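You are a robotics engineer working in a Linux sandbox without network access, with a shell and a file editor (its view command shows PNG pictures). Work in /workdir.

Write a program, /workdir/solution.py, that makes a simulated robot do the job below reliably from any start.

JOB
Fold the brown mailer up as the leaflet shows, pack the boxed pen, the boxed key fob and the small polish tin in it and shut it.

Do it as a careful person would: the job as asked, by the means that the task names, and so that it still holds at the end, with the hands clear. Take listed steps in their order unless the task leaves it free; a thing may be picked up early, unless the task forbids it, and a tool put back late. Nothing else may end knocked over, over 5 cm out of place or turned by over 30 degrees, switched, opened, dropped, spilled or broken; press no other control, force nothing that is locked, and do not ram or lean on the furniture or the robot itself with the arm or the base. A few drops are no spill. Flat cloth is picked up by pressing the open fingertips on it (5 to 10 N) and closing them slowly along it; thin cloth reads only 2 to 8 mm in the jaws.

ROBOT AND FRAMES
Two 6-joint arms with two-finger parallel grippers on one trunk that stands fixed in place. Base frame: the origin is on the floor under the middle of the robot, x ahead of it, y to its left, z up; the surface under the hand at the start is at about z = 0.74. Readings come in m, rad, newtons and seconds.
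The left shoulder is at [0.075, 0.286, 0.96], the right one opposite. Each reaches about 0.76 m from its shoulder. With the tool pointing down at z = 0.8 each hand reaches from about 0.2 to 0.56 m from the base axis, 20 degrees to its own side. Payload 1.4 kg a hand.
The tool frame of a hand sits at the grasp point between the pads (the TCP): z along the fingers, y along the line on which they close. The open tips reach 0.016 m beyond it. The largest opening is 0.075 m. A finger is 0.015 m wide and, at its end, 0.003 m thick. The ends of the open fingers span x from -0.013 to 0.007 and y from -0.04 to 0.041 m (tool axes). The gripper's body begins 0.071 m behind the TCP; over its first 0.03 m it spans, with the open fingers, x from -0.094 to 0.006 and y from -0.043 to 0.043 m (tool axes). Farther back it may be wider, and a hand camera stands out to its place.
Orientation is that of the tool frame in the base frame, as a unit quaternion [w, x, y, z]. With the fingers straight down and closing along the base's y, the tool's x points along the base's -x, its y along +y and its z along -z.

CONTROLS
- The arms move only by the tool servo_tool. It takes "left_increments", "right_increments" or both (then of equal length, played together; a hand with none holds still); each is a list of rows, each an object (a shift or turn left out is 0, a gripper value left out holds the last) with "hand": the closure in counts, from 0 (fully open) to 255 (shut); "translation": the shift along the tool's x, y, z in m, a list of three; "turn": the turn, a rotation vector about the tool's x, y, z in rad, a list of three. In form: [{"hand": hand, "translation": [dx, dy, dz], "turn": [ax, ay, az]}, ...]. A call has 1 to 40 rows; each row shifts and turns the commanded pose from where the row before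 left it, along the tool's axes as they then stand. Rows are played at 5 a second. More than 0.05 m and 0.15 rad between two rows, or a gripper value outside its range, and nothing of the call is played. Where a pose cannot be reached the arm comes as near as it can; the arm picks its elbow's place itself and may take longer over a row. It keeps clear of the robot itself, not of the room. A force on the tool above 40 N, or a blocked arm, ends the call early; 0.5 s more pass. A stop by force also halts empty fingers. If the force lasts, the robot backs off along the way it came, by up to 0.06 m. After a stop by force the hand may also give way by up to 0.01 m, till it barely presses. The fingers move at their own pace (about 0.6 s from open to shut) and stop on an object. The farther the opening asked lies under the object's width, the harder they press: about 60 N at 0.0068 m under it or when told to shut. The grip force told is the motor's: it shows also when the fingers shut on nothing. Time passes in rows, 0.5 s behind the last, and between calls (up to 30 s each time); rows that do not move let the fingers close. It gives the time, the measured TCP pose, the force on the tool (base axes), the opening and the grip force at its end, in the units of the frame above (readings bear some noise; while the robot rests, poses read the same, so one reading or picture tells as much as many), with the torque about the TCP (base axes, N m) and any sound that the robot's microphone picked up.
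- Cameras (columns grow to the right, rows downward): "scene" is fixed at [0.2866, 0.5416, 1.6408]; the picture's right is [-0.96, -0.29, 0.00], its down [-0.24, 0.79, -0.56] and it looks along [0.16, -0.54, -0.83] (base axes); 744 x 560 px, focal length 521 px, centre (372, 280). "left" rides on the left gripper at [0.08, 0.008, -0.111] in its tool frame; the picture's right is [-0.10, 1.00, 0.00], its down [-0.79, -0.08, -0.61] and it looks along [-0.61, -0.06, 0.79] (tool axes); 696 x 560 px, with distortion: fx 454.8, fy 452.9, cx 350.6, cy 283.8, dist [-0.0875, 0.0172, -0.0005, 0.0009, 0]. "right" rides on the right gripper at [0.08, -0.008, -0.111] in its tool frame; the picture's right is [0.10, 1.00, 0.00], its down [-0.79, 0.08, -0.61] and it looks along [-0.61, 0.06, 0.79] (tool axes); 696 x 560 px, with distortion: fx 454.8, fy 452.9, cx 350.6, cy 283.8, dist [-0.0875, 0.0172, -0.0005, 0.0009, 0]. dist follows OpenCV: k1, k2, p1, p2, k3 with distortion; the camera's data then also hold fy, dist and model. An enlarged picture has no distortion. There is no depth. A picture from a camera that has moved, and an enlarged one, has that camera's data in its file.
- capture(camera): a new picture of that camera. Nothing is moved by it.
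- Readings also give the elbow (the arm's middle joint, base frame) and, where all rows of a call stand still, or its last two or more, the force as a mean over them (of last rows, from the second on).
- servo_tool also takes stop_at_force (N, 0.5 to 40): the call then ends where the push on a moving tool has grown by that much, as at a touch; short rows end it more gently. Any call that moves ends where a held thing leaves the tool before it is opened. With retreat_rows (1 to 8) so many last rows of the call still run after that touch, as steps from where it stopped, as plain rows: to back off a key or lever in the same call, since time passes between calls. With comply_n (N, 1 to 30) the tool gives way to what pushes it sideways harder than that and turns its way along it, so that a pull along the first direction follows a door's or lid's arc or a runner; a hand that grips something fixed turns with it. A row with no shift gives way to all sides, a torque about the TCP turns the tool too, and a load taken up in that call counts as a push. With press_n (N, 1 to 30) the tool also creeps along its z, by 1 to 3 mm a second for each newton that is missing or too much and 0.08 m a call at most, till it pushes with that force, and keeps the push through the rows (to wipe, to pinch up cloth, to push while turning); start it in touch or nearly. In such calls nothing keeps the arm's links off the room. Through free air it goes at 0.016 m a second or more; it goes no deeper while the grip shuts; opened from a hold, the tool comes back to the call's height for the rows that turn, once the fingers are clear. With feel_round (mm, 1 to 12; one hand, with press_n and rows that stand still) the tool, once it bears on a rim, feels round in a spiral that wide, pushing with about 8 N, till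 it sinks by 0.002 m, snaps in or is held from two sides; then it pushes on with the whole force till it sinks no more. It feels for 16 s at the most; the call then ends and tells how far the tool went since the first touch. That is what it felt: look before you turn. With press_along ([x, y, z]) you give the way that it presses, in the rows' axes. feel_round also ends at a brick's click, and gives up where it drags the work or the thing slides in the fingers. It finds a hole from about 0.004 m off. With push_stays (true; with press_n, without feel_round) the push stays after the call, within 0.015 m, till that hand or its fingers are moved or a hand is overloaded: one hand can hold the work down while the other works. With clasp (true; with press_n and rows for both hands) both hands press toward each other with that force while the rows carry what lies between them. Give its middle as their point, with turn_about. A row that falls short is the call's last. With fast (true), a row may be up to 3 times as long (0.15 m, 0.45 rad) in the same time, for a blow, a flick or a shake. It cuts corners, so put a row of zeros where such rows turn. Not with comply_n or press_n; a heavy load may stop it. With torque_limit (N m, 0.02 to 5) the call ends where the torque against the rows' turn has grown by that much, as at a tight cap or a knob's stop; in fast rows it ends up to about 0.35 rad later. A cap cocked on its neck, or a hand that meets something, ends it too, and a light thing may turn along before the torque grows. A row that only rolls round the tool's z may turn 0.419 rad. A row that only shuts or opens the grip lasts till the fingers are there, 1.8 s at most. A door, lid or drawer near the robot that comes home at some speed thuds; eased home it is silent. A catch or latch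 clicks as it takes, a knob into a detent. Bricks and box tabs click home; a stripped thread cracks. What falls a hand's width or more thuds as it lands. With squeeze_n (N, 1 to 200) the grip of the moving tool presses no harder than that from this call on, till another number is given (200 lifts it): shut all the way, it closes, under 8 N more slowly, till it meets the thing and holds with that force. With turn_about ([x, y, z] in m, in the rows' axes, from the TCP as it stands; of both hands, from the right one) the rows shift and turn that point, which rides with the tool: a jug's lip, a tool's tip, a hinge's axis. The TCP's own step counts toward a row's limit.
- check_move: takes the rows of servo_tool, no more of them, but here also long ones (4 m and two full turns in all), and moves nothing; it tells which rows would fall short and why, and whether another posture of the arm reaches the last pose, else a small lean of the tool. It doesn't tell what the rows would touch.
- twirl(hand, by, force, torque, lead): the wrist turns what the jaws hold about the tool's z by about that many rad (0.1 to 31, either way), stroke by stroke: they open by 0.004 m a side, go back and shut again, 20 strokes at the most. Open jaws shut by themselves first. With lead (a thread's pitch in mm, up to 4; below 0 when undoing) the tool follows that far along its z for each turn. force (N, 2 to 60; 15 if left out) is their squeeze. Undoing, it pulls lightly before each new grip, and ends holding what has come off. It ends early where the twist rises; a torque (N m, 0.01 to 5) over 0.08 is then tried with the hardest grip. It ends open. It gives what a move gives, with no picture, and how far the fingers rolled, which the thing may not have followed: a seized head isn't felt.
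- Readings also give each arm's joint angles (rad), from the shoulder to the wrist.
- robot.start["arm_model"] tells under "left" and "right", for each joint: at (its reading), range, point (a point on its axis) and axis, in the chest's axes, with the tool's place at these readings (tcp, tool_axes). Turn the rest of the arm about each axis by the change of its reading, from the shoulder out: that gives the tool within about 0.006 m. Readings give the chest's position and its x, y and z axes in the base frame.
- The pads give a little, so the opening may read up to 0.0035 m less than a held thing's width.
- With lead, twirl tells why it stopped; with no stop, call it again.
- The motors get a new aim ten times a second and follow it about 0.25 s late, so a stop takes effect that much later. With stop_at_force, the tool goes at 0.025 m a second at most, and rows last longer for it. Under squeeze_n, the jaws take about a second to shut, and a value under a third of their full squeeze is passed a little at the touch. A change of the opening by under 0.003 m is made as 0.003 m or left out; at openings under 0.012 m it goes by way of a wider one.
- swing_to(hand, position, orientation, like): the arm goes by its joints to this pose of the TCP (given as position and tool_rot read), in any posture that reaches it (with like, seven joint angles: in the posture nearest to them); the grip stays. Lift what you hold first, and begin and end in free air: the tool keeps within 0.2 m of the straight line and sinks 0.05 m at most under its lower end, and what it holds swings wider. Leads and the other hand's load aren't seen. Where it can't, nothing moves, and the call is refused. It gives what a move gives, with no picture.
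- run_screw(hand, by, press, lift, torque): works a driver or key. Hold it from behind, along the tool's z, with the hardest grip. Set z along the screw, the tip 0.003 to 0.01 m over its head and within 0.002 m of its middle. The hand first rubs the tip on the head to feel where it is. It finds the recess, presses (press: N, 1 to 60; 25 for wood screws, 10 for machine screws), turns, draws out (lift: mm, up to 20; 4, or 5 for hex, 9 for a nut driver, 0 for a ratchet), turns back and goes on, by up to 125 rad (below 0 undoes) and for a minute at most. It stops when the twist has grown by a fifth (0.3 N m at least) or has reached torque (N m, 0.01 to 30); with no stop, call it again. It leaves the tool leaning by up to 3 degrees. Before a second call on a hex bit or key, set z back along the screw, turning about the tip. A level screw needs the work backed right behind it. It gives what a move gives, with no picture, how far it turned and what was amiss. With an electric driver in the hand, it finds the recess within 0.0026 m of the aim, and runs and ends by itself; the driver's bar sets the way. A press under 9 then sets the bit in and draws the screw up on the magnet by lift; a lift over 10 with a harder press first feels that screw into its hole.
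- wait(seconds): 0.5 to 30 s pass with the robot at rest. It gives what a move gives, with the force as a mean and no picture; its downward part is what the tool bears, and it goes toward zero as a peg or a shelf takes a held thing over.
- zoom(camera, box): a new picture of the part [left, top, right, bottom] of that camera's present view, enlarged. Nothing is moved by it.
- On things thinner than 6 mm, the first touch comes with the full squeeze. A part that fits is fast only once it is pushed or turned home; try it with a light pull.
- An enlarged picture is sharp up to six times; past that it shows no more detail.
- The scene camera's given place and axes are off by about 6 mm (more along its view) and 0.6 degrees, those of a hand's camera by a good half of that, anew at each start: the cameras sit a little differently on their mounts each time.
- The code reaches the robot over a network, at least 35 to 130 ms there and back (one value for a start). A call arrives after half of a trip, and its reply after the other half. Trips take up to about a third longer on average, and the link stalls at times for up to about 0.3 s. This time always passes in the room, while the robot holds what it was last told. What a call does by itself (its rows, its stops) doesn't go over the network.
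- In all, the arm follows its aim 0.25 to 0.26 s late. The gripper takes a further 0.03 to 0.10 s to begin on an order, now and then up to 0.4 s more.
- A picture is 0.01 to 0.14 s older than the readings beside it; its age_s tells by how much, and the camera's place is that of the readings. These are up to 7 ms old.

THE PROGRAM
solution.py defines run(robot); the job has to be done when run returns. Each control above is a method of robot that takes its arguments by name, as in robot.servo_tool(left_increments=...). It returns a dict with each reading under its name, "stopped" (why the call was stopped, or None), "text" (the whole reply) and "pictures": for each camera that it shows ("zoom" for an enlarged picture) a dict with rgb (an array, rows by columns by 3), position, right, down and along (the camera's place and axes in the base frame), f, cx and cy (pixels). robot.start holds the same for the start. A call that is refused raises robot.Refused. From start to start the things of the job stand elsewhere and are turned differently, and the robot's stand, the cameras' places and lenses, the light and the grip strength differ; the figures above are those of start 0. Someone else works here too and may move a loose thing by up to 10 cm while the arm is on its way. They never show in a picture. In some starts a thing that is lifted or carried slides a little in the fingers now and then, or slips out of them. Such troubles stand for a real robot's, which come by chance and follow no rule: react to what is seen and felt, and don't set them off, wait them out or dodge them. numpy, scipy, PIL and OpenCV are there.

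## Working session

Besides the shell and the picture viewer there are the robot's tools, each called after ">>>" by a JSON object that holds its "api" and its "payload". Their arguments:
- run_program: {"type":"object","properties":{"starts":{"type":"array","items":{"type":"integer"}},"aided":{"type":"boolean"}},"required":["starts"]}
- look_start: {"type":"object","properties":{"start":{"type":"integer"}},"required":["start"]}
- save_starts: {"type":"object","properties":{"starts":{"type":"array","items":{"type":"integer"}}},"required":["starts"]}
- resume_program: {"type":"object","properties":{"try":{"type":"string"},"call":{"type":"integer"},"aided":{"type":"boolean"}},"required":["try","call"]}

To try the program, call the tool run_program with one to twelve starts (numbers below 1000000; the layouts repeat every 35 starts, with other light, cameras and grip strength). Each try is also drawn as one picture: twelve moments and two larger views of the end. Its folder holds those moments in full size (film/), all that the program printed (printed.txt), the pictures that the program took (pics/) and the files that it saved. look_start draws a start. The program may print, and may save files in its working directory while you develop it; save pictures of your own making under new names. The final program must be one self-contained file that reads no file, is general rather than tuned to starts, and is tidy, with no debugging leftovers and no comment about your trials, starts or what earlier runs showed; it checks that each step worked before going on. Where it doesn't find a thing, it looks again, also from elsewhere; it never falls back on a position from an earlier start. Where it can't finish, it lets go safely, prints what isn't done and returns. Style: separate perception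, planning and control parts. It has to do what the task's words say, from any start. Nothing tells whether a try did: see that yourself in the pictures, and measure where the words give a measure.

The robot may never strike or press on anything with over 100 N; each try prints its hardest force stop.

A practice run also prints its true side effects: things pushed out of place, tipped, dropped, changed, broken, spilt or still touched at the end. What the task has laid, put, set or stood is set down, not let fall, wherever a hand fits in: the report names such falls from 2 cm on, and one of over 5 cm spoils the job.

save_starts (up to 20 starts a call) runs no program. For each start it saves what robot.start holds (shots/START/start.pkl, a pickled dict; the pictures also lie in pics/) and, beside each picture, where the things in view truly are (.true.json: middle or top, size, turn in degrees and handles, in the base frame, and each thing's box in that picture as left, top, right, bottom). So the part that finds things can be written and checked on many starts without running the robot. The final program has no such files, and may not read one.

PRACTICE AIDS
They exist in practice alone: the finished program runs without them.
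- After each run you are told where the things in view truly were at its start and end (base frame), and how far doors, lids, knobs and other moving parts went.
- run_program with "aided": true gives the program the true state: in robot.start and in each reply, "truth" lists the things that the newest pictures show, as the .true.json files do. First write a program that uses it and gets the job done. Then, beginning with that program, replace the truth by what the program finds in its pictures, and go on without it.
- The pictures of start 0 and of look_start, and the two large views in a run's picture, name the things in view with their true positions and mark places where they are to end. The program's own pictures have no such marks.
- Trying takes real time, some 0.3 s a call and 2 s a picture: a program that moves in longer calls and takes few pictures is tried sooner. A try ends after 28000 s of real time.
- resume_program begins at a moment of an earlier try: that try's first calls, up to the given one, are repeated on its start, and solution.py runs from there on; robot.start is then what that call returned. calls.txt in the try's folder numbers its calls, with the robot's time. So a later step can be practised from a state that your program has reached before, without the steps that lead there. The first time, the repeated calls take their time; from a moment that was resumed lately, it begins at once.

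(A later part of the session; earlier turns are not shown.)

```bash
cd /workdir; cat src/geo.py src/box.py
```

```text
from contextlib import suppress

import cv2
import numpy as np
from scipy.optimize import least_squares
from scipy.sparse.csgraph import dijkstra
from scipy.spatial import ConvexHull
from scipy.spatial.transform import Rotation


class Trouble(Exception):
    """A step that cannot be planned or did not work."""


# ======================================================================================================================
# Geometry
# ======================================================================================================================

X, Y, Z = np.eye(3)
DEG = np.pi / 180
TABLE = 0.74
HANDS = ('left', 'right')
SIGN = {'left': 1, 'right': -1}
OTHER = {'left': 'right', 'right': 'left'}


def unit(vector):
    vector = np.asarray(vector, float)
    return vector / np.linalg.norm(vector, axis=-1, keepdims=True)


def rot(axis, angle=1.0):
    """Rotation matrices of the rotation vectors axis * angle."""
    vector = np.asarray(axis, float) * np.asarray(angle, float)[..., None]
    turns = np.linalg.norm(vector, axis=-1)[..., None, None] / np.pi
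    skew = np.cross(np.eye(3), vector[..., None, :])
    return np.eye(3) + np.sinc(turns) * skew + 0.5 * np.sinc(turns / 2) ** 2 * (skew @ skew)


def rotvec(matrix):
    return Rotation.from_matrix(matrix).as_rotvec()


def pose(turn=np.eye(3), place=(0, 0, 0)):
    turn, place = np.asarray(turn, float), np.asarray(place, float)
    result = np.zeros(np.broadcast_shapes(turn.shape[:-2], place.shape[:-1]) + (4, 4))
    result[..., :3, :3], result[..., :3, 3], result[..., 3, 3] = turn, place, 1
    return result


def shift(place):
    return pose(place=place)


def turned(matrix, vector):
    return (matrix[..., :3, :3] @ np.asarray(vector, float)[..., None])[..., 0]


def inv(frame):
    back = np.swapaxes(frame[..., :3, :3], -1, -2)
    return pose(back, -turned(back, frame[..., :3, 3]))


def apply(frame, points):
    return np.asarray(points, float) @ frame[:3, :3].T + frame[:3, 3]


def about(point, axis, angle):
    """Motion that turns about the line through the point."""
    turn = rot(axis, angle)
    return pose(turn, point - turned(turn, point))


def twist(vector):
    return pose(rot(vector[3:6]), vector[:3])


def untwist(frame):
    return np.r_[frame[:3, 3], rotvec(frame[:3, :3])]


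def axes(z, x):
    """Orientation with the given z axis and its x axis as near as may be to the given one."""
    z = unit(z)
    y = unit(np.cross(z, x))
    return np.stack(np.broadcast_arrays(np.cross(y, z), y, z), -1)


def on_table(x, y, yaw):
    return pose(rot(Z, yaw), np.stack(np.broadcast_arrays(x, y, TABLE), -1))


def heading(frame):
    return np.arctan2(frame[..., 1, 0], frame[..., 0, 0])


def gap(first, second):
    """Distance and angle between two poses."""
    step = untwist(inv(first) @ second)
    return np.linalg.norm(step[:3]), np.linalg.norm(step[3:])


def line(start, ends, step=0.01, turn=0.08):
    """Poses in small steps from the start through the ends."""
    path = []
    for end in ends:
        distance, angle = gap(start, end)
        count = max(1, int(np.ceil(max(distance / step, angle / turn))))
        path += [start @ twist(untwist(inv(start) @ end) * (k + 1) / count) for k in range(count)]
        start = end
    return path


def grid(*ranges):
    """All combinations of the values, as one flat array for each range."""
    return [values.ravel() for values in np.meshgrid(*ranges, indexing='ij')]


# ======================================================================================================================
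# Model of an arm
# ======================================================================================================================

STRAIGHT = np.array([0, 0, np.pi / 2, 0, np.pi / 2, 0])
LOWEST = np.array([-2.583, -1.536, 0.035, -1.536, 0.035, -2.059])
HIGHEST = np.array([3.019, 2.059, 3.054, 1.536, 3.107, 2.059])
GAINS = np.array([80, 80, 80, 10, 10, 10])
FLEX = np.array([0, 0.06, 0.06, 0.55, 0.55, 0]) * DEG
OPEN = 0.075
TIP = 0.015
HEEL = np.array([0.006, 0, -0.067])


class Chain:
    """Kinematics of an arm; base and offset hold what calibration found out about it."""

    def __init__(self, hand):
        self.sign = side = SIGN[hand]
        places = [(0.06, 0.9191), (0.08, 0.96), (0.08, 1.224), (0.325, 1.284), (0.399, 1.284), (0.4343, 1.284)]
        self.points = np.array([(x, 0.3 * side, z) for x, z in places])
        self.axes = np.array([-side * Z, Y, Y, Y, side * Z, -side * X])
        self.home = pose(axes(X, -Z), [0.5653, 0.3 * side, 1.24])
        self.base, self.offset = np.eye(4), np.zeros(6)

    def links(self, joints):
        """How each link has moved from the straight posture."""
        steps = about(self.points, self.axes, joints + self.offset - STRAIGHT)
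        frames = [self.base]
        for k in range(6):
            frames.append(frames[-1] @ steps[..., k, :, :])
        return np.stack(frames[1:], -3)

    def tool(self, joints):
        return self.links(joints)[..., 5, :, :] @ self.home

    def joint_lines(self, joints):
        links = self.links(joints)
        return turned(links, self.points) + links[..., :3, 3], turned(links, self.axes)

    def jacobian(self, joints):
        points, directions = self.joint_lines(joints)
        return np.r_[np.cross(directions, self.tool(joints)[:3, 3] - points).T, directions.T]

    def effort(self, joints, force, contact=Z * TIP):
        """Torque on each joint while the hand's point of contact pushes with the force."""
        points, directions = self.joint_lines(joints)
        tip = (self.tool(joints) @ shift(contact))[..., None, :3, 3]
        return np.cross(directions, tip - points) @ force

    def solve(self, tool):
        """Joint angles for tool poses, and by how many rad they are within the arm's range."""
        tool = inv(self.base) @ tool
        wrist = tool[..., :3, 3] - 0.044 * tool[..., :3, 0] - 0.1663 * tool[..., :3, 2] - self.points[0]
        azimuth = np.arctan2(wrist[..., 1], wrist[..., 0])
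        local = rot(Z, -azimuth) @ tool[..., :3, :3] @ self.home[:3, :3].T
        yaw = np.arcsin(np.clip(local[..., 1, 0], -1, 1))
        pitch = (np.arctan2(-local[..., 2, 0], local[..., 0, 0]) + 1.5) % (2 * np.pi) - 1.5
        rest = rot(Z, -yaw) @ rot(Y, -pitch) @ local
        roll = np.arctan2(rest[..., 2, 1], rest[..., 1, 1])
        out = np.hypot(wrist[..., 0], wrist[..., 1]) - 0.02 - 0.074 * np.cos(pitch)
        up = wrist[..., 2] - 0.0409 + 0.074 * np.sin(pitch)
        upper, fore, span = 0.264, np.hypot(0.245, 0.06), np.hypot(out, up)
        bend = np.arccos(np.clip((span ** 2 - upper ** 2 - fore ** 2) / (2 * upper * fore), -1, 1))
        shoulder = np.arctan2(out, up) - np.arctan2(fore * np.sin(bend), upper + fore * np.cos(bend))
        elbow = bend + np.arctan2(0.06, 0.245)
        joints = np.stack([-self.sign * azimuth, shoulder, elbow, pitch - shoulder - elbow + np.pi / 2,
                           np.pi / 2 + self.sign * yaw, -self.sign * roll], -1) - self.offset
        margin = np.minimum(np.minimum(joints - LOWEST, HIGHEST - joints).min(-1), (bend - 0.25) / 2)
        return joints, margin - 10 * np.maximum(span - upper - fore, 0)


def finger_spheres():
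    """Spheres that fill a finger, as x, y from the pad, z and radius in the tool's axes."""
    spheres = []
    for z, back, radius in ((0.0135, -0.0065, 0.0015), (0.007, -0.012, 0.002), (-0.001, -0.019, 0.003),
                            (-0.011, -0.028, 0.004), (-0.023, -0.038, 0.006), (-0.036, -0.05, 0.009),
                            (-0.051, -0.085, 0.012)):
        count = int((0.0065 - back - 2 * radius) / (0.008 + radius)) + 2
        spheres += [(x, radius, z, radius) for x in np.linspace(back + radius, 0.0065 - radius, count)]
    return np.array(spheres)


FINGER = finger_spheres()
PALM = np.array([(x, y, -0.079, 0.019) for x in np.linspace(-0.078, -0.01, 4) for y in (-0.028, 0, 0.028)]
                + [(-0.044, 0, z, 0.034) for z in (-0.11, -0.135, -0.165)]
                + [(x, 0, -0.111, 0.009) for x in (0, 0.02, 0.04, 0.06)] + [(0.083, 0, -0.114, 0.022)])
LIMBS = np.array([(1, 0.08, z, 0.045) for z in (1.1, 1.16, 1.224)]
                 + [(2, x, 1.284, 0.042) for x in np.linspace(0.11, 0.325, 6)]
                 + [(3, 0.36, 1.32, 0.035), (3, 0.399, 1.33, 0.038)])
RADII = np.r_[FINGER[:, 3], FINGER[:, 3], PALM[:, 3], LIMBS[:, 3]]
DEPTHS = np.r_[FINGER[:, 2], FINGER[:, 2], PALM[:, 2], -np.ones(len(LIMBS))]


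def hand_spheres(tool, width):
    finger = FINGER[:, :3] + Y * width / 2
    local = np.r_[finger, finger * [1, -1, 1], PALM[:, :3]]
    return local @ np.swapaxes(tool[..., :3, :3], -1, -2) + tool[..., None, :3, 3]


def arm_spheres(chain, joints, width):
    """Centres of the spheres that fill an arm; RADII holds their sizes."""
    links = chain.links(joints)
    carriers = links[..., LIMBS[:, 0].astype(int), :, :]
    limbs = turned(carriers, np.c_[LIMBS[:, 1], np.full(len(LIMBS), 0.3 * chain.sign), LIMBS[:, 2]])
    return np.concatenate([hand_spheres(links[..., 5, :, :] @ chain.home, width), limbs + carriers[..., :3, 3]], -2)
from geo import *
# ======================================================================================================================
# Model of the mailer. Its frame lies under the middle of the floor panel: x towards the lid, y to the left.
# ======================================================================================================================

CARD = 0.003
HALF_DEPTH, HALF_WIDTH, HEIGHT = 0.0614, 0.1034, 0.0716


class Panel:
    """A panel as it lies in the flat blank, with the crease that joins it to its parent."""

    def __init__(self, parent, hinge, axis, outline):
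        self.parent, self.hinge, self.axis = parent, np.r_[hinge, CARD / 2], axis
        outline = np.array(outline, float)
        following = np.roll(outline, -1, 0)
        area = np.sum(outline[:, 0] * following[:, 1] - outline[:, 1] * following[:, 0])
        self.outline = outline if area > 0 else outline[::-1]
        self.sides = ConvexHull(outline).equations
        self.outward = np.cross(Z, axis)


def make_panels():
    def mirrored(half):
        return half + [(x, -y) for x, y in half[::-1]]

    notch = [(-0.1315 + 0.011 * np.sin(a), 0.011 * np.cos(a)) for a in (1.05, 0.52, 0)]
    corner = [(0.293 + 0.023 * np.sin(a), 0.0644 + 0.023 * np.cos(a)) for a in np.linspace(0, np.pi / 2, 5)]
    ear = [(0.0647, 0.0998), (0.0647, 0.153), (0.0683, 0.1568), (0.114, 0.1568), (0.1273, 0.1323), (0.13, 0.0998)]
    wing = [(0.135, 0.0924), (0.136, 0.1005), (0.14, 0.11), (0.147, 0.1205), (0.156, 0.1312), (0.183, 0.1535),
            (0.2223, 0.1535), (0.2443, 0.0924)]
    outer = [(-0.0625, 0.1034), (-0.0625, 0.1742), (0.0625, 0.1742), (0.0625, 0.1034)]
    top = [(-0.0585, 0.1742), (-0.0585, 0.181), (0.0585, 0.181), (0.0585, 0.1742)]
    inner = [(-0.0585, 0.181), (-0.0553, 0.249), (0.0553, 0.249), (0.0585, 0.181)]
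    panels = {
        'floor': Panel(None, (0, 0), Y, mirrored([(-0.0614, 0.1034), (0.0614, 0.1034)])),
        'front wall': Panel('floor', (-0.0614, 0), Y,
                            mirrored(notch + [(-0.1315, 0.0998), (-0.0614, 0.0998)]) + [(-0.1205, 0)]),
        'back wall': Panel('floor', (0.0614, 0), -Y, mirrored([(0.0614, 0.0998), (0.1327, 0.0998)])),
        'lid': Panel('back wall', (0.1327, 0), -Y, mirrored([(0.1327, 0.0924), (0.2513, 0.0924)])),
        'tuck flap': Panel('lid', (0.2513, 0), -Y, mirrored([(0.2513, 0.0874)] + corner))}
    for side in HANDS:
        for name, parent, outline in (('front ear', 'front wall', np.array(ear) * [-1, 1]),
                                      ('back ear', 'back wall', ear), ('lid wing', 'lid', wing),
                                      ('outer wall', 'floor', outer), ('wall top', f'{side} outer wall', top),
                                      ('inner wall', f'{side} wall top', inner)):
            outline = np.array(outline) * [1, SIGN[side]]
            panels[f'{side} {name}'] = Panel(parent, (0, outline[0, 1]), SIGN[side] * X, outline)
    return panels


PANELS = make_panels()
FLAT = {name: 0.0 for name in PANELS}


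def panel_frames(folds):
    """How each panel has moved from the flat blank, for fold angles in degrees."""
    frames = {None: np.eye(4)}
    for name, panel in PANELS.items():
        frames[name] = frames[panel.parent] @ about(panel.hinge, panel.axis, folds[name] * DEG)
    del frames[None]
    return frames


def carried(name):
    """The panel and all that hang on it."""
    return [name] + [each for child, panel in PANELS.items() if panel.parent == name for each in carried(child)]


ITEMS = {'pen': (0.034, 0.14), 'fob': (0.036, 0.07), 'tin': (0.048, 0.048)}
ITEM_HEIGHT, BOARD = 0.016, (0.13, 0.25, 0.018)


def outline_of_item(name, count=24):
    """Points round the bottom of an item; its length lies along y."""
    angles = np.arange(count) * 2 * np.pi / count
    points = np.c_[np.cos(angles), np.sin(angles), np.zeros(count)]
    if name != 'tin':
        points /= np.abs(points).max(1, keepdims=True)
    return points * np.r_[ITEMS[name], 0] / 2
```

```bash
cd /workdir; cat src/plan.py
```

```text
from box import *
# ======================================================================================================================
# Planning: what is in the way, and ways round it
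# ======================================================================================================================

STAND_FRONT, STAND_TOP = 0.176, 0.87
GOOD_ENOUGH = 0.25


class Slab:
    """A convex outline in the xy plane of a frame, from z = 0 up to a height."""

    def __init__(self, frame, sides, height):
        self.frame, self.sides, self.height = frame, sides, height

    @classmethod
    def block(cls, frame, length, width, height):
        sides = np.array([(1, 0, -length / 2), (-1, 0, -length / 2), (0, 1, -width / 2), (0, -1, -width / 2)])
        return cls(frame, sides, height)

    @classmethod
    def item(cls, name, frame):
        return cls(frame, ConvexHull(outline_of_item(name, 16 if name == 'tin' else 8)[:, :2]).equations, ITEM_HEIGHT)

    def distance(self, points):
        back = inv(self.frame)
        planes = np.r_[self.sides[:, :2] @ back[:2] + np.outer(self.sides[:, 2], [0, 0, 0, 1]), back[2:3]]
        values = planes[:, :3].astype(points.dtype) @ points.reshape(-1, 3).T + planes[:, 3:].astype(points.dtype)
        beside, above = values[:-1].max(0), np.abs(values[-1] - self.height / 2) - self.height / 2
        outside = np.hypot(np.maximum(beside, 0), np.maximum(above, 0))
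        return (outside + np.minimum(np.maximum(beside, above), 0)).reshape(points.shape[:-1])


STAND = Slab.block(pose(place=[STAND_FRONT - 0.3, 0, 0]), 0.6, 2, STAND_TOP)


class World:
    """What is known about the room: the arms' kinematics, the mailer, and the other things on the table."""

    def __init__(self):
        self.chains = {hand: Chain(hand) for hand in HANDS}
        self.place, self.folds, self.things = None, dict(FLAT), {}

    def but(self, place=None, folds=(), things=()):
        """The same world with the mailer elsewhere or folded otherwise, or with more things."""
        other = World.__new__(World)
        other.chains, other.things = self.chains, {**self.things, **dict(things)}
        other.place, other.folds = self.place if place is None else place, {**self.folds, **dict(folds)}
        return other

    def without(self, name):
        other = self.but()
        other.things.pop(name, None)
        return other

    def emptied(self):
        other = self.but()
        other.place, other.things = None, {}
        return other

    def packed(self):
        """The items that lie in the mailer."""
        middles = {name: apply(inv(self.place), slab.frame[:3, 3]) for name, slab in self.things.items() if name in ITEMS}
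        return [name for name, middle in middles.items() if np.all(np.abs(middle) < [HALF_DEPTH, HALF_WIDTH, 0.04])]

    def frames(self):
        return {name: self.place @ frame for name, frame in panel_frames(self.folds).items()}

    def crease(self, name):
        """A point on a panel's crease and the axis about which it folds, in the base frame."""
        frame = self.frames()[name]
        return apply(frame, PANELS[name].hinge), turned(frame, PANELS[name].axis)

    def slabs(self):
        frames = {} if self.place is None else self.frames()
        return {**self.things, **{name: Slab(frame, PANELS[name].sides, CARD) for name, frame in frames.items()}}

    def clearance(self, spheres, touch=(), reach=0.02):
        """Least distance of arms from the room; the fingers may touch the named things as far up as reach."""
        spheres = spheres.astype(np.float32)
        spared = np.where(DEPTHS > TIP - reach, 1, 0).astype(np.float32)
        nearest = spheres[..., 2] - TABLE + (spared if 'table' in touch else 0)
        nearest = np.minimum(nearest, STAND.distance(spheres) + (DEPTHS < -0.5))
        for name, slab in self.slabs().items():
            nearest = np.minimum(nearest, slab.distance(spheres) + (spared if name in touch else 0))
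        return (nearest - RADII).min(-1)


def apart(spheres, others):
    """Least distance of arms from the postures of the other arm, less an allowance for their bulk."""
    bulky = (RADII > 0.005) | (DEPTHS > 0.013)
    ours, theirs = spheres[..., bulky, :].astype(np.float32), others[..., bulky, :].reshape(-1, 3).astype(np.float32)
    squares = (ours ** 2).sum(-1)[..., None] + (theirs ** 2).sum(-1) - 2 * ours @ theirs.T
    sizes = np.resize(RADII[bulky], len(theirs)).astype(np.float32)
    return ((np.sqrt(np.maximum(squares, 0)) - sizes).min(-1) - RADII[bulky]).min(-1) - 0.012


def merit(clearance, margin=np.inf):
    return np.minimum(np.tanh(clearance / 0.014), np.tanh(margin / 0.2))


class Station:
    """One moment of a move, for all its candidates: tool poses, opening, the world then, and what may be touched."""

    def __init__(self, tools, width, world, *contact):
        self.tools, self.width, self.world, self.contact = tools, width, world, contact

    def spheres(self, hand, which):
        chain = self.world.chains[hand]
        return arm_spheres(chain, chain.solve(self.tools[which])[0], self.width)


def rate(hand, stations, others=None):
    """Merit of each candidate, from 1 for roomy down to 0 and less for impossible."""
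    merits = np.ones(len(stations[0].tools))
    for station in stations:
        merits = np.minimum(merits, merit(np.inf, station.world.chains[hand].solve(station.tools)[1]))
    for station in stations if len(merits) else ():
        alive, dead = np.split(np.argsort(-merits), [max(np.sum(merits > 0.1), 200)])
        spheres = station.spheres(hand, alive)
        room = station.world.clearance(spheres, *station.contact)
        room = room if others is None else np.minimum(room, apart(spheres, others))
        merits[alive], merits[dead] = np.minimum(merits[alive], merit(room)), -1
    return merits


def orientations(steepest=75, step=15, rolls=12):
    """Tool orientations spread over all that lean no farther than so many degrees from straight down."""
    directions = [-Z]
    for lean in np.arange(step, steepest + 1, step) * DEG:
        count = int(round(360 * np.sin(lean) / step))
        directions += [rot(Z, 2 * np.pi * k / count) @ rot(Y, lean) @ -Z for k in range(count)]
    return (axes(directions, unit([-1, 0.01, 0.3]))[:, None] @ rot(Z, np.arange(rolls) * 2 * np.pi / rolls)).reshape(-1, 3, 3)


def route(world, hand, start, goal, width, others, cargo=()):
    """Joint angles in small steps along a free way between two postures; cargo holds points of a carried item."""
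    chain, rng = world.chains[hand], np.random.default_rng(0)

    def room(joints):
        spheres = arm_spheres(chain, joints, width)
        least = np.minimum(world.clearance(spheres), apart(spheres, others))
        if len(cargo):
            points = (chain.tool(joints)[:, None] @ shift(cargo))[..., :3, 3]
            least = np.min([least] + [slab.distance(points).min(1) for slab in world.slabs().values()], 0)
        return least

    def steps(first, last):
        count = max(np.abs(last - first).max() / 0.05, gap(chain.tool(first), chain.tool(last))[0] / 0.012)
        return np.linspace(first, last, int(count) + 2)[1:]

    ends = np.array([start, goal])
    end_room, end_spheres = room(ends) - 0.002, arm_spheres(chain, ends, width)

    def is_free(first, last):
        joints = steps(first, last)
        travel = np.linalg.norm(arm_spheres(chain, joints, width)[:, None] - end_spheres, axis=-1).max(-1)
        return np.all(room(joints) > np.minimum((end_room + 0.12 * travel).min(-1), 0.025))

    tools = chain.tool(ends)
    backed = np.concatenate([shift(Z * up) @ tools @ shift(-Z * back) @ pose(rot(Y, lean))
                             for up in (0, 0.05, 0.12, 0.2) for back in (0, 0.04, 0.09) for lean in (0, 0.4, -0.4)])
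    backed, margins = chain.solve(backed)
    mixed = start + (goal - start) * rng.uniform(0, 1, (400, 1)) + rng.normal(0, 0.35, (400, 6)) - [0, 0.25, 0, 0, 0, 0]
    nodes = np.r_[backed[margins > 0.05], np.clip(mixed, LOWEST + 0.15, HIGHEST - 0.15)]
    nodes = np.r_[ends, nodes[(room(nodes) > 0.025) & (chain.solve(chain.tool(nodes))[1] > 0.05)][:220]]
    costs = np.linalg.norm((nodes[:, None] - nodes) * [1.5, 1.5, 1.2, 0.7, 0.7, 0.4], axis=-1) + 0.15
    checked = set()
    for _ in range(700):
        lengths, previous = dijkstra(costs, indices=0, return_predecessors=True)
        if np.isinf(lengths[1]):
            break
        way = [1]
        while way[0] != 0:
            way.insert(0, previous[way[0]])
        legs = list(zip(way, way[1:]))
        blocked = next((leg for leg in legs if leg not in checked and not is_free(*nodes[list(leg)])), None)
        if blocked is None:
            return [steps(nodes[first], nodes[last]) for first, last in legs]
        checked.update(legs[:legs.index(blocked)])
        costs[blocked] = costs[blocked[::-1]] = 0
        costs[blocked[0]] *= 1 + 0.03 * (blocked[0] > 1)
        costs[:, blocked[1]] *= 1 + 0.03 * (blocked[1] > 1)
    raise Trouble(f'no free way for the {hand} arm')


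def outline_of(world):
    """Corners of all panels in the base frame."""
    return np.concatenate([apply(frame, np.c_[PANELS[name].outline, np.zeros(len(PANELS[name].outline))])
                           for name, frame in world.frames().items()])


def backdrop(world):
    """The leaflet leans on its stand behind the blank: a sloping wall from the blank's far end on."""
    foot = [outline_of(world)[:, 0].max() + 0.025, 0, TABLE]
    return Slab.block(pose(rot(Y, -55 * DEG), foot) @ shift([0.15, 0, -0.1]), 0.3, 2, 0.1)
```

```bash
cd /workdir; sed -n 1,400p src/moves.py
```

```text
from plan import *
# ======================================================================================================================
# Planning: moves on the mailer. Each holds many candidates side by side until one is picked.
# ======================================================================================================================

KEPT_SHARE, ELASTIC = 0.6, 12
STIFFNESS = 1.0
HOLDING = 15
LOCKING = 10, 16, 22, 28
GAP_TO_HOOK = 0.008


def tip_against(turn, point, direction, half_thickness=0.0025):
    """Pose of the shut gripper whose tip, coming along the direction, just touches the plane through the point."""
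    corners = np.array([(x, y * half_thickness, 0) for x in (0.0055, -0.005) for y in (1, -1)])
    lead = (turned(np.swapaxes(turn, -1, -2), direction) @ corners.T).max(-1, keepdims=True)
    return pose(turn, point - direction * lead) @ shift(-Z * TIP)


def aimed_for(chain, tools, force, contact=Z * TIP):
    """Where the soft arm has to be sent so that it pushes with the force."""
    joints = chain.solve(tools)[0]
    return chain.tool(joints + chain.effort(joints, force, contact) * (1 / GAINS + FLEX))


def crease_torque(name):
    """Torque at which a crease gives way."""
    outline = PANELS[name].outline
    on_crease = np.abs((outline - PANELS[name].hinge[:2]) @ PANELS[name].outward[:2]) < 1e-4
    return STIFFNESS * np.ptp(outline[on_crease] @ PANELS[name].axis[:2])


class Move:
    """Candidates for a move of one hand; the attributes named in varied hold a row for each."""
    varied, refinements = (), ()
    liking = 0

    def pick(self, which):
        move = type(self).__new__(type(self))
        move.__dict__.update(self.__dict__)
        for name in self.varied:
            setattr(move, name, getattr(self, name)[which])
        return move

    def stations(self):
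        raise NotImplementedError

    def swept(self):
        """Spheres of the picked candidate's arm all along the move."""
        return np.array([station.spheres(self.hand, ...) for station in self.stations()])


class Press(Move):
    """The shut fingertips press on a level panel while the world goes through the given states."""
    varied = ('turn', 'spot', 'liking')
    width = 0

    def __init__(self, hand, worlds, spots, likings=0):
        turns = orientations(62.5, 12.5)
        which, where = grid(range(len(turns)), range(len(spots)))
        self.hand, self.worlds = hand, worlds
        self.turn, self.spot = turns[which], np.c_[spots, np.full(len(spots), CARD)][where]
        self.liking = -0.15 * self.turn[:, 2, 2] + np.broadcast_to(likings, len(spots))[where]

    def at(self, place, height=0.0):
        return tip_against(self.turn, apply(place, self.spot) + Z * height, -Z)

    def clear(self, place):
        return self.at(place, 0.009) @ shift(-Z * 0.04)

    def strain(self, move):
        """How near the mailer is to spinning or tipping under this hold during the other hand's move."""
        place, worst = self.worlds[0].place, 0
        for point, force in move.loads():
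            point, force = apply(inv(place), point), turned(inv(place), force)
            moment = np.cross(point - self.spot, force)
            bearing = self.spot[..., :2] + moment[..., 1::-1] * [1, -1] / (HOLDING - force[2])
            beyond = np.abs(bearing) - np.stack(np.broadcast_arrays(0.045, np.maximum(np.abs(self.spot[..., 1]), 0.08)), -1)
            worst = np.maximum(worst, np.abs(moment[..., 2]) + 10 * np.maximum(beyond, 0).max(-1))
        return worst

    def stations(self):
        touch = [name for name, frame in self.worlds[0].frames().items() if frame[2, 2] > 0.999] + ['table']
        aimed = aimed_for(self.worlds[0].chains[self.hand], self.at(self.worlds[-1].place), -Z * HOLDING)
        return ([Station(aimed, 0, self.worlds[0].emptied(), ['table'], 0.5)]
                + [Station(self.at(world.place), 0, world, touch) for world in self.worlds[::-1]]
                + [Station(self.clear(world.place), 0, world) for world in (self.worlds[0], self.worlds[-1])])


class Clamp(Move):
    """The fingers take the finished side wall on their side while the world goes through the given states."""
    varied = ('turn', 'spot', 'liking')
    width = 0.036

    def __init__(self, hand, worlds):
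        pitch, x, z = grid(np.arange(0, 76, 7.5), np.arange(-0.04, 0.001, 0.01), (0.048, 0.056))
        self.hand, self.worlds = hand, worlds
        self.turn = worlds[0].place[:3, :3] @ rot(Y, -pitch * DEG) @ axes(-Z, -X)
        self.spot = np.c_[x, np.full(len(x), 0.1 * SIGN[hand]), z]
        self.liking = -10 * (z - 0.048)

    def at(self, place, height=0.0):
        return pose(self.turn, apply(place, self.spot) + Z * height) @ shift(-Z * TIP)

    def clear(self, place):
        return self.at(place, 0.02) @ shift(-Z * 0.045)

    def strain(self, move):
        return 0

    def stations(self):
        touch = carried(f'{self.hand} outer wall') + [f'{self.hand} front ear', f'{self.hand} back ear']
        first, last = self.worlds[0], self.worlds[-1]
        return ([Station(self.at(world.place), 0.012, world, touch, 0.08) for world in self.worlds[::-1]]
                + [Station(self.at(world.place), self.width, world, touch, 0.08) for world in (first, last)]
                + [Station(self.clear(world.place), self.width, world) for world in (first, last)])


class Sweep(Move):
    """A fingertip turns a panel about its crease by way of a spot on that panel or on one that it carries."""
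    on_table, stiffer = False, 1.0

    def __init__(self, hand, world, name, carrier, end):
        self.hand, self.world, self.name, self.carrier = hand, world, name, carrier
        self.start, self.end = world.folds[name], end
        self.way, self.axis = np.sign(end - self.start), world.crease(name)[1]
        self.between = [each for each in carried(name)[1:] if carrier in carried(each)]
        self.stop = 90 if 'outer wall' in name else np.inf

    def bent(self, angle):
        """The share of its full torque with which the crease resists."""
        return np.clip((angle - self.start) / (ELASTIC + 0.6 * self.start), -1, 1)

    def loaded(self, angle):
        """The world with the panel pushed to this angle. Past its stop, the creases farther out take the rest."""
        folds = {self.name: min(angle, self.stop)}
        for name in self.between:
            fold = self.world.folds[name] + self.bent(angle) * (5 + 4 * np.cos(min(angle, 90) * DEG))
            folds[name] = fold + (90 - fold) * max(angle - self.stop, 0) / 180
        return self.world.but(folds=folds)

    def relaxed(self, angle, share=1):
        """The world as the creases spring back from that push."""
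        folds = self.loaded(angle).folds
        for name in [self.name] + self.between:
            rest = max(self.world.folds[name], KEPT_SHARE * (folds[name] - ELASTIC))
            folds[name] += share * (rest - folds[name])
        return self.world.but(folds=folds)

    def turn_in(self, world):
        swing = sum(world.folds[name] - self.world.folds[name] for name in [self.name] + self.between
                    if PANELS[name].axis @ PANELS[self.name].axis > 0.9)
        return rot(self.follow, swing * DEG) @ self.turn

    def angles(self):
        return np.linspace(self.start, self.end, int(abs(self.end - self.start) / 22) + 2)

    def worlds(self):
        return [self.loaded(angle) for angle in self.angles()] + [self.relaxed(self.end)]

    def loads(self):
        return [(apply(self.loaded(a).frames()[self.carrier], self.spot), self.push(a)) for a in self.angles()]

    def lever(self, angle):
        """From the crease that is being bent to the spot."""
        world = self.loaded(angle)
        point, axis = world.crease(self.name if angle <= self.stop else self.between[0])
        arm = apply(world.frames()[self.carrier], self.spot) - point
        return arm - axis * (arm @ axis)[..., None]

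    def ahead(self, angle):
        return unit(np.cross(self.axis, self.lever(angle)))

    def resistance(self, angle):
        return self.bent(angle) * crease_torque(self.name) / np.linalg.norm(self.lever(angle))

    def push(self, angle):
        """Force that it takes to keep the panel at this angle."""
        return self.ahead(angle) * self.resistance(angle) * self.stiffer

    def exits(self):
        return self.world, self.relaxed(self.end)

    def station(self, world):
        return Station(self.at(world), self.width, world, self.touch, self.reach)

    def stations(self):
        return ([self.station(self.loaded(angle)) for angle in self.angles()]
                + [Station(self.clear(world), self.width, world) for world in self.exits()])


class Hook(Sweep):
    """The pad of an open finger takes a panel by its edge: by friction while it lies flat, else from behind."""
    varied = ('turn', 'follow', 'side', 'spot', 'liking')
    preload = 3.5

    def __init__(self, hand, world, name, carrier, end, spots, outward, width=OPEN):
        super().__init__(hand, world, name, carrier, end)
        self.outward, self.width = unit(np.r_[outward, 0]), width
        frame = world.frames()[carrier]
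        raised = apply(frame, np.r_[spots[0], 0])[2] - TABLE
        self.on_table = raised < GAP_TO_HOOK
        self.depth = np.clip(raised - (0.001 if self.on_table else 0.0035), 0, 0.013)
        self.touch, self.reach = carried(name) + ['table'], 0.018 + self.depth
        along = turned(frame, np.cross(Z, self.outward))
        level = unit(np.cross(along, Z))
        tilt, lean, skew, follow, facing, where = grid(*self.choices(raised), (1, -1), range(len(spots)))
        square = axes(-Z, facing[:, None] * along)
        self.turn = rot(Z, skew * DEG) @ rot(along, tilt * DEG) @ rot(level, lean * DEG) @ square
        self.side, self.follow = np.sign(square[:, :, 1] @ level), np.outer(follow, self.axis)
        self.spot = np.c_[spots, np.zeros(len(spots))][where]
        self.liking = -0.003 * np.abs(lean) - 0.008 * np.abs(skew) - 0.002 * np.abs(tilt - 12)
        self.liking += self.on_table * (0.4 * follow - 0.005 * np.abs(lean))

    def choices(self, raised):
        """Tilts under the edge, leans along it, skews, and shares of the panel's turn that the hand may follow."""
        if raised < GAP_TO_HOOK:
            return (10, 14), np.arange(-15, 16, 5), (-5, 0, 5), (0.6, 0.9)
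        if self.start < 22:
            return (10, 20, 30), np.arange(-30, 31, 10), (-5, 0, 5), (0.15, 0.3, 0.5)
        return np.arange(-15, 61, 15), np.arange(-60, 61, 15), (-20, 0, 20), (0, 0.25, 0.5)

    def at(self, world, off=0.0):
        frame, turn = world.frames()[self.carrier], self.turn_in(world)
        normal, along = frame[:3, 2], turned(frame, np.cross(Z, self.outward))
        finger = turn[..., 2] - along * (turn[..., 2] @ along)[..., None]
        finger = unit(finger - normal * np.maximum(finger @ normal, 0)[..., None])
        side = np.asarray(self.side)[..., None]
        point = apply(frame, self.spot) + finger * self.depth + np.maximum(turn[..., 1] * side, [-1, -1, 0]) * off
        lowest = TABLE + 0.005 * np.abs(turn[..., 2, 0])
        grounded = self.on_table and world.folds[self.name] == self.start
        point[..., 2] = lowest if grounded else np.maximum(point[..., 2], lowest)
        return pose(turn, point) @ shift(-Z * TIP - Y * side * self.width / 2)

    def clear(self, world):
        return self.at(world, 0.016) @ shift(-Z * (0.02 + self.depth))

    def inward(self, angle):
        return -turned(self.loaded(angle).frames()[self.carrier], self.outward)

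    def push(self, angle):
        """Force on the panel: what turns it, and a push towards the crease that keeps the pad on the edge."""
        world = self.loaded(angle)
        slant = -self.turn_in(world)[:, 2] @ world.frames()[self.carrier][:3, 2]
        needed = 1 if self.on_table else np.clip(1.5 * slant - 0.8, 0, 1)
        return super().push(angle) + self.inward(angle) * self.preload * needed


class Push(Sweep):
    """The shut fingertips push on a panel's face."""
    varied = ('turn', 'follow', 'spot', 'liking')
    refinements = 0.15, 0.1, 0.06
    width, reach = 0, 0.04

    def __init__(self, hand, world, name, carrier, end, spots):
        super().__init__(hand, world, name, carrier, end)
        turns, self.touch = orientations(90, 18, 10), [carrier]
        which, follow, where = grid(range(len(turns)), (0, 0.3, 0.6, 0.9), range(len(spots)))
        self.follow, self.liking = np.outer(follow, self.axis), -0.1 * follow - 0.1 * where
        self.turn = rot(self.follow, (self.start - end) / 2 * DEG) @ turns[which]
        self.spot = np.c_[spots, np.full(len(spots), CARD * (self.way < 0))][where]

    def scattered(self, spread, copies=16):
        """The candidates, each along with others like it."""
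        move = self.pick(np.repeat(np.arange(len(self.turn)), copies))
        first, last = np.random.default_rng(0).normal(0, spread, (2, len(move.turn), 3))
        first[::copies] = last[::copies] = 0
        move.turn = rot(first) @ move.turn
        move.follow = move.follow + (last - first) / max(abs(self.end - self.start) * DEG, 1)
        return move

    def at(self, world, off=0.0):
        frame = world.frames()[self.carrier]
        direction = self.way * frame[:3, 2]
        return tip_against(self.turn_in(world), apply(frame, self.spot) - direction * off, direction)

    def clear(self, world):
        return self.at(world, 0.016) @ shift(-Z * 0.03)

    def station(self, world):
        """The finger's flank may meet the panel's edge, but must not reach far through its plane."""
        frame = world.frames()[self.carrier] @ shift(Z * (0.012 if self.way > 0 else -0.029))
        return super().station(world.but(things={'beyond': Slab(frame, PANELS[self.carrier].sides, 0.02)}))


class Ear(Push):
    """Pushes an ear in while the fingertips sink, so that their friction draws its wall in rather than out."""

    def __init__(self, hand, world, name, end):
        self.wall = PANELS[name].parent
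        self.leaning = min(world.folds[self.wall], 84)
        spots = np.array([(0.092, 0.146), (0.098, 0.146)]) * [1 if 'back' in name else -1, SIGN[hand]]
        super().__init__(hand, world.but(folds={self.wall: self.leaning}), name, name, end, spots)

    def loaded(self, angle):
        return self.world.but(folds={self.name: angle, self.wall: np.interp(angle, (60, self.end), (self.leaning, 88))})

    def at(self, world, off=0.0):
        drawn = (world.folds[self.wall] - self.leaning) / (88 - self.leaning)
        return shift(-Z * 0.018 * drawn ** 2) @ super().at(world, off)

    def push(self, angle):
        return super().push(angle) - Z * np.interp(angle, (80, 120), (0, 1))


class Rock(Push):
    """Pressing on the raised lid rocks the blank on its back crease, so that its front comes off the table."""

    def __init__(self, hand, world):
        spots = [(x, y * SIGN[hand]) for x in (0.16, 0.18) for y in (0.02, 0.06)]
        super().__init__(hand, world, 'back wall', 'lid', world.folds['back wall'] - 17, spots)

    def loaded(self, angle):
        return rocked(self.world, self.start - angle)

    def relaxed(self, angle, share=1):
        return self.loaded(angle + share * (self.start - angle))

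    def resistance(self, angle):
        return -0.3


class Recline(Push):
    """Bends the lid back, out of the way of the side walls."""

    def __init__(self, hand, world, end):
        super().__init__(hand, world, 'lid', 'lid', end, [(0.22, y * SIGN[hand]) for y in (0, 0.04, 0.08)])

    def relaxed(self, angle, share=1):
        return self.loaded(angle * (1 - 0.8 * share))

    def resistance(self, angle):
        return -0.6


def rocked(world, angle):
    point, axis = world.crease('back wall')
    return world.but(about(point, axis, -angle * DEG) @ world.place)


class Prop(Hook):
    """A finger goes under the front wall while the blank is rocked, and bears it when the floor is pressed down."""
    preload = 1

    def __init__(self, hand, rock):
        spots = [(-0.1315, y * SIGN[hand]) for y in (0.04, 0.075)]
        super().__init__(hand, rock.world.but(folds={'front wall': 27}), 'front wall', 'front wall', 42, spots, (-1, 0))
        self.depth, self.reach, self.lifted = 0.018, 0.036, rock.loaded(rock.end)
        self.liking = self.liking + 0.8 * self.turn[:, :, 2] @ self.world.place[:3, 0]

    def choices(self, raised):
        return np.arange(25, 51, 5), np.arange(-30, 31, 10), (-20, -10, 0, 10, 20), (0,)

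    def bent(self, angle):
        return 1

    def relaxed(self, angle, share=1):
        return self.loaded(angle + share * (KEPT_SHARE * (angle - ELASTIC) - angle))

    def stations(self):
        return super().stations() + [Station(tools, self.width, self.lifted, self.touch, self.reach)
                                     for tools in (self.at(self.world), self.clear(self.world))]


class Tug(Sweep):
    """The fingers take an ear by its faces and draw its wall upright."""
    varied = ('turn', 'spot', 'liking')
    width, follow, reach = 0.034, np.zeros(3), 0.05

    def __init__(self, hand, world, wall):
        ear, way = f'{hand} {wall.split()[0]} ear', 1 if wall == 'back wall' else -1
        super().__init__(hand, world.but(folds={ear: 88}), wall, ear, max(world.folds[wall] + 1, 92))
        self.between, self.touch = [], [f'{hand} front ear', f'{hand} back ear']
        pitch, lean, facing, y = grid(np.arange(-60, 61, 5), (-6, 0, 6), (1, -1), (0.126, 0.134))
        self.turn = world.place[:3, :3] @ rot(X, lean * DEG) @ rot(Y, pitch * DEG) @ axes(-Z, facing[:, None] * X)
        self.spot = np.c_[np.full(len(y), 0.107 * way), y * SIGN[hand], np.full(len(y), CARD / 2)]
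        self.liking = -0.002 * np.abs(pitch) - 0.02 * np.abs(lean) - 10 * (y - 0.126)

    def at(self, world):
        return pose(self.turn, apply(world.frames()[self.carrier], self.spot)) @ shift(-Z * TIP)

    def clear(self, world):
        return shift(Z * 0.04) @ self.at(world)

    def push(self, angle):
        return 2.5 * self.ahead(angle) - 10 * Z

    def exits(self):
        return self.world, self.loaded(self.end)


class Roll(Sweep):
    """One of the open fingers rolls an inner wall over and down, until the two stand on either side of the wall.

    The hand leans so far that its heel can then press on the wall's top."""
    varied = ('turn', 'spot', 'liking')
    width, follow, reach = OPEN, np.zeros(3), 0.075

    def __init__(self, hand, world):
        super().__init__(hand, world, f'{hand} outer wall', f'{hand} inner wall', 228)
```

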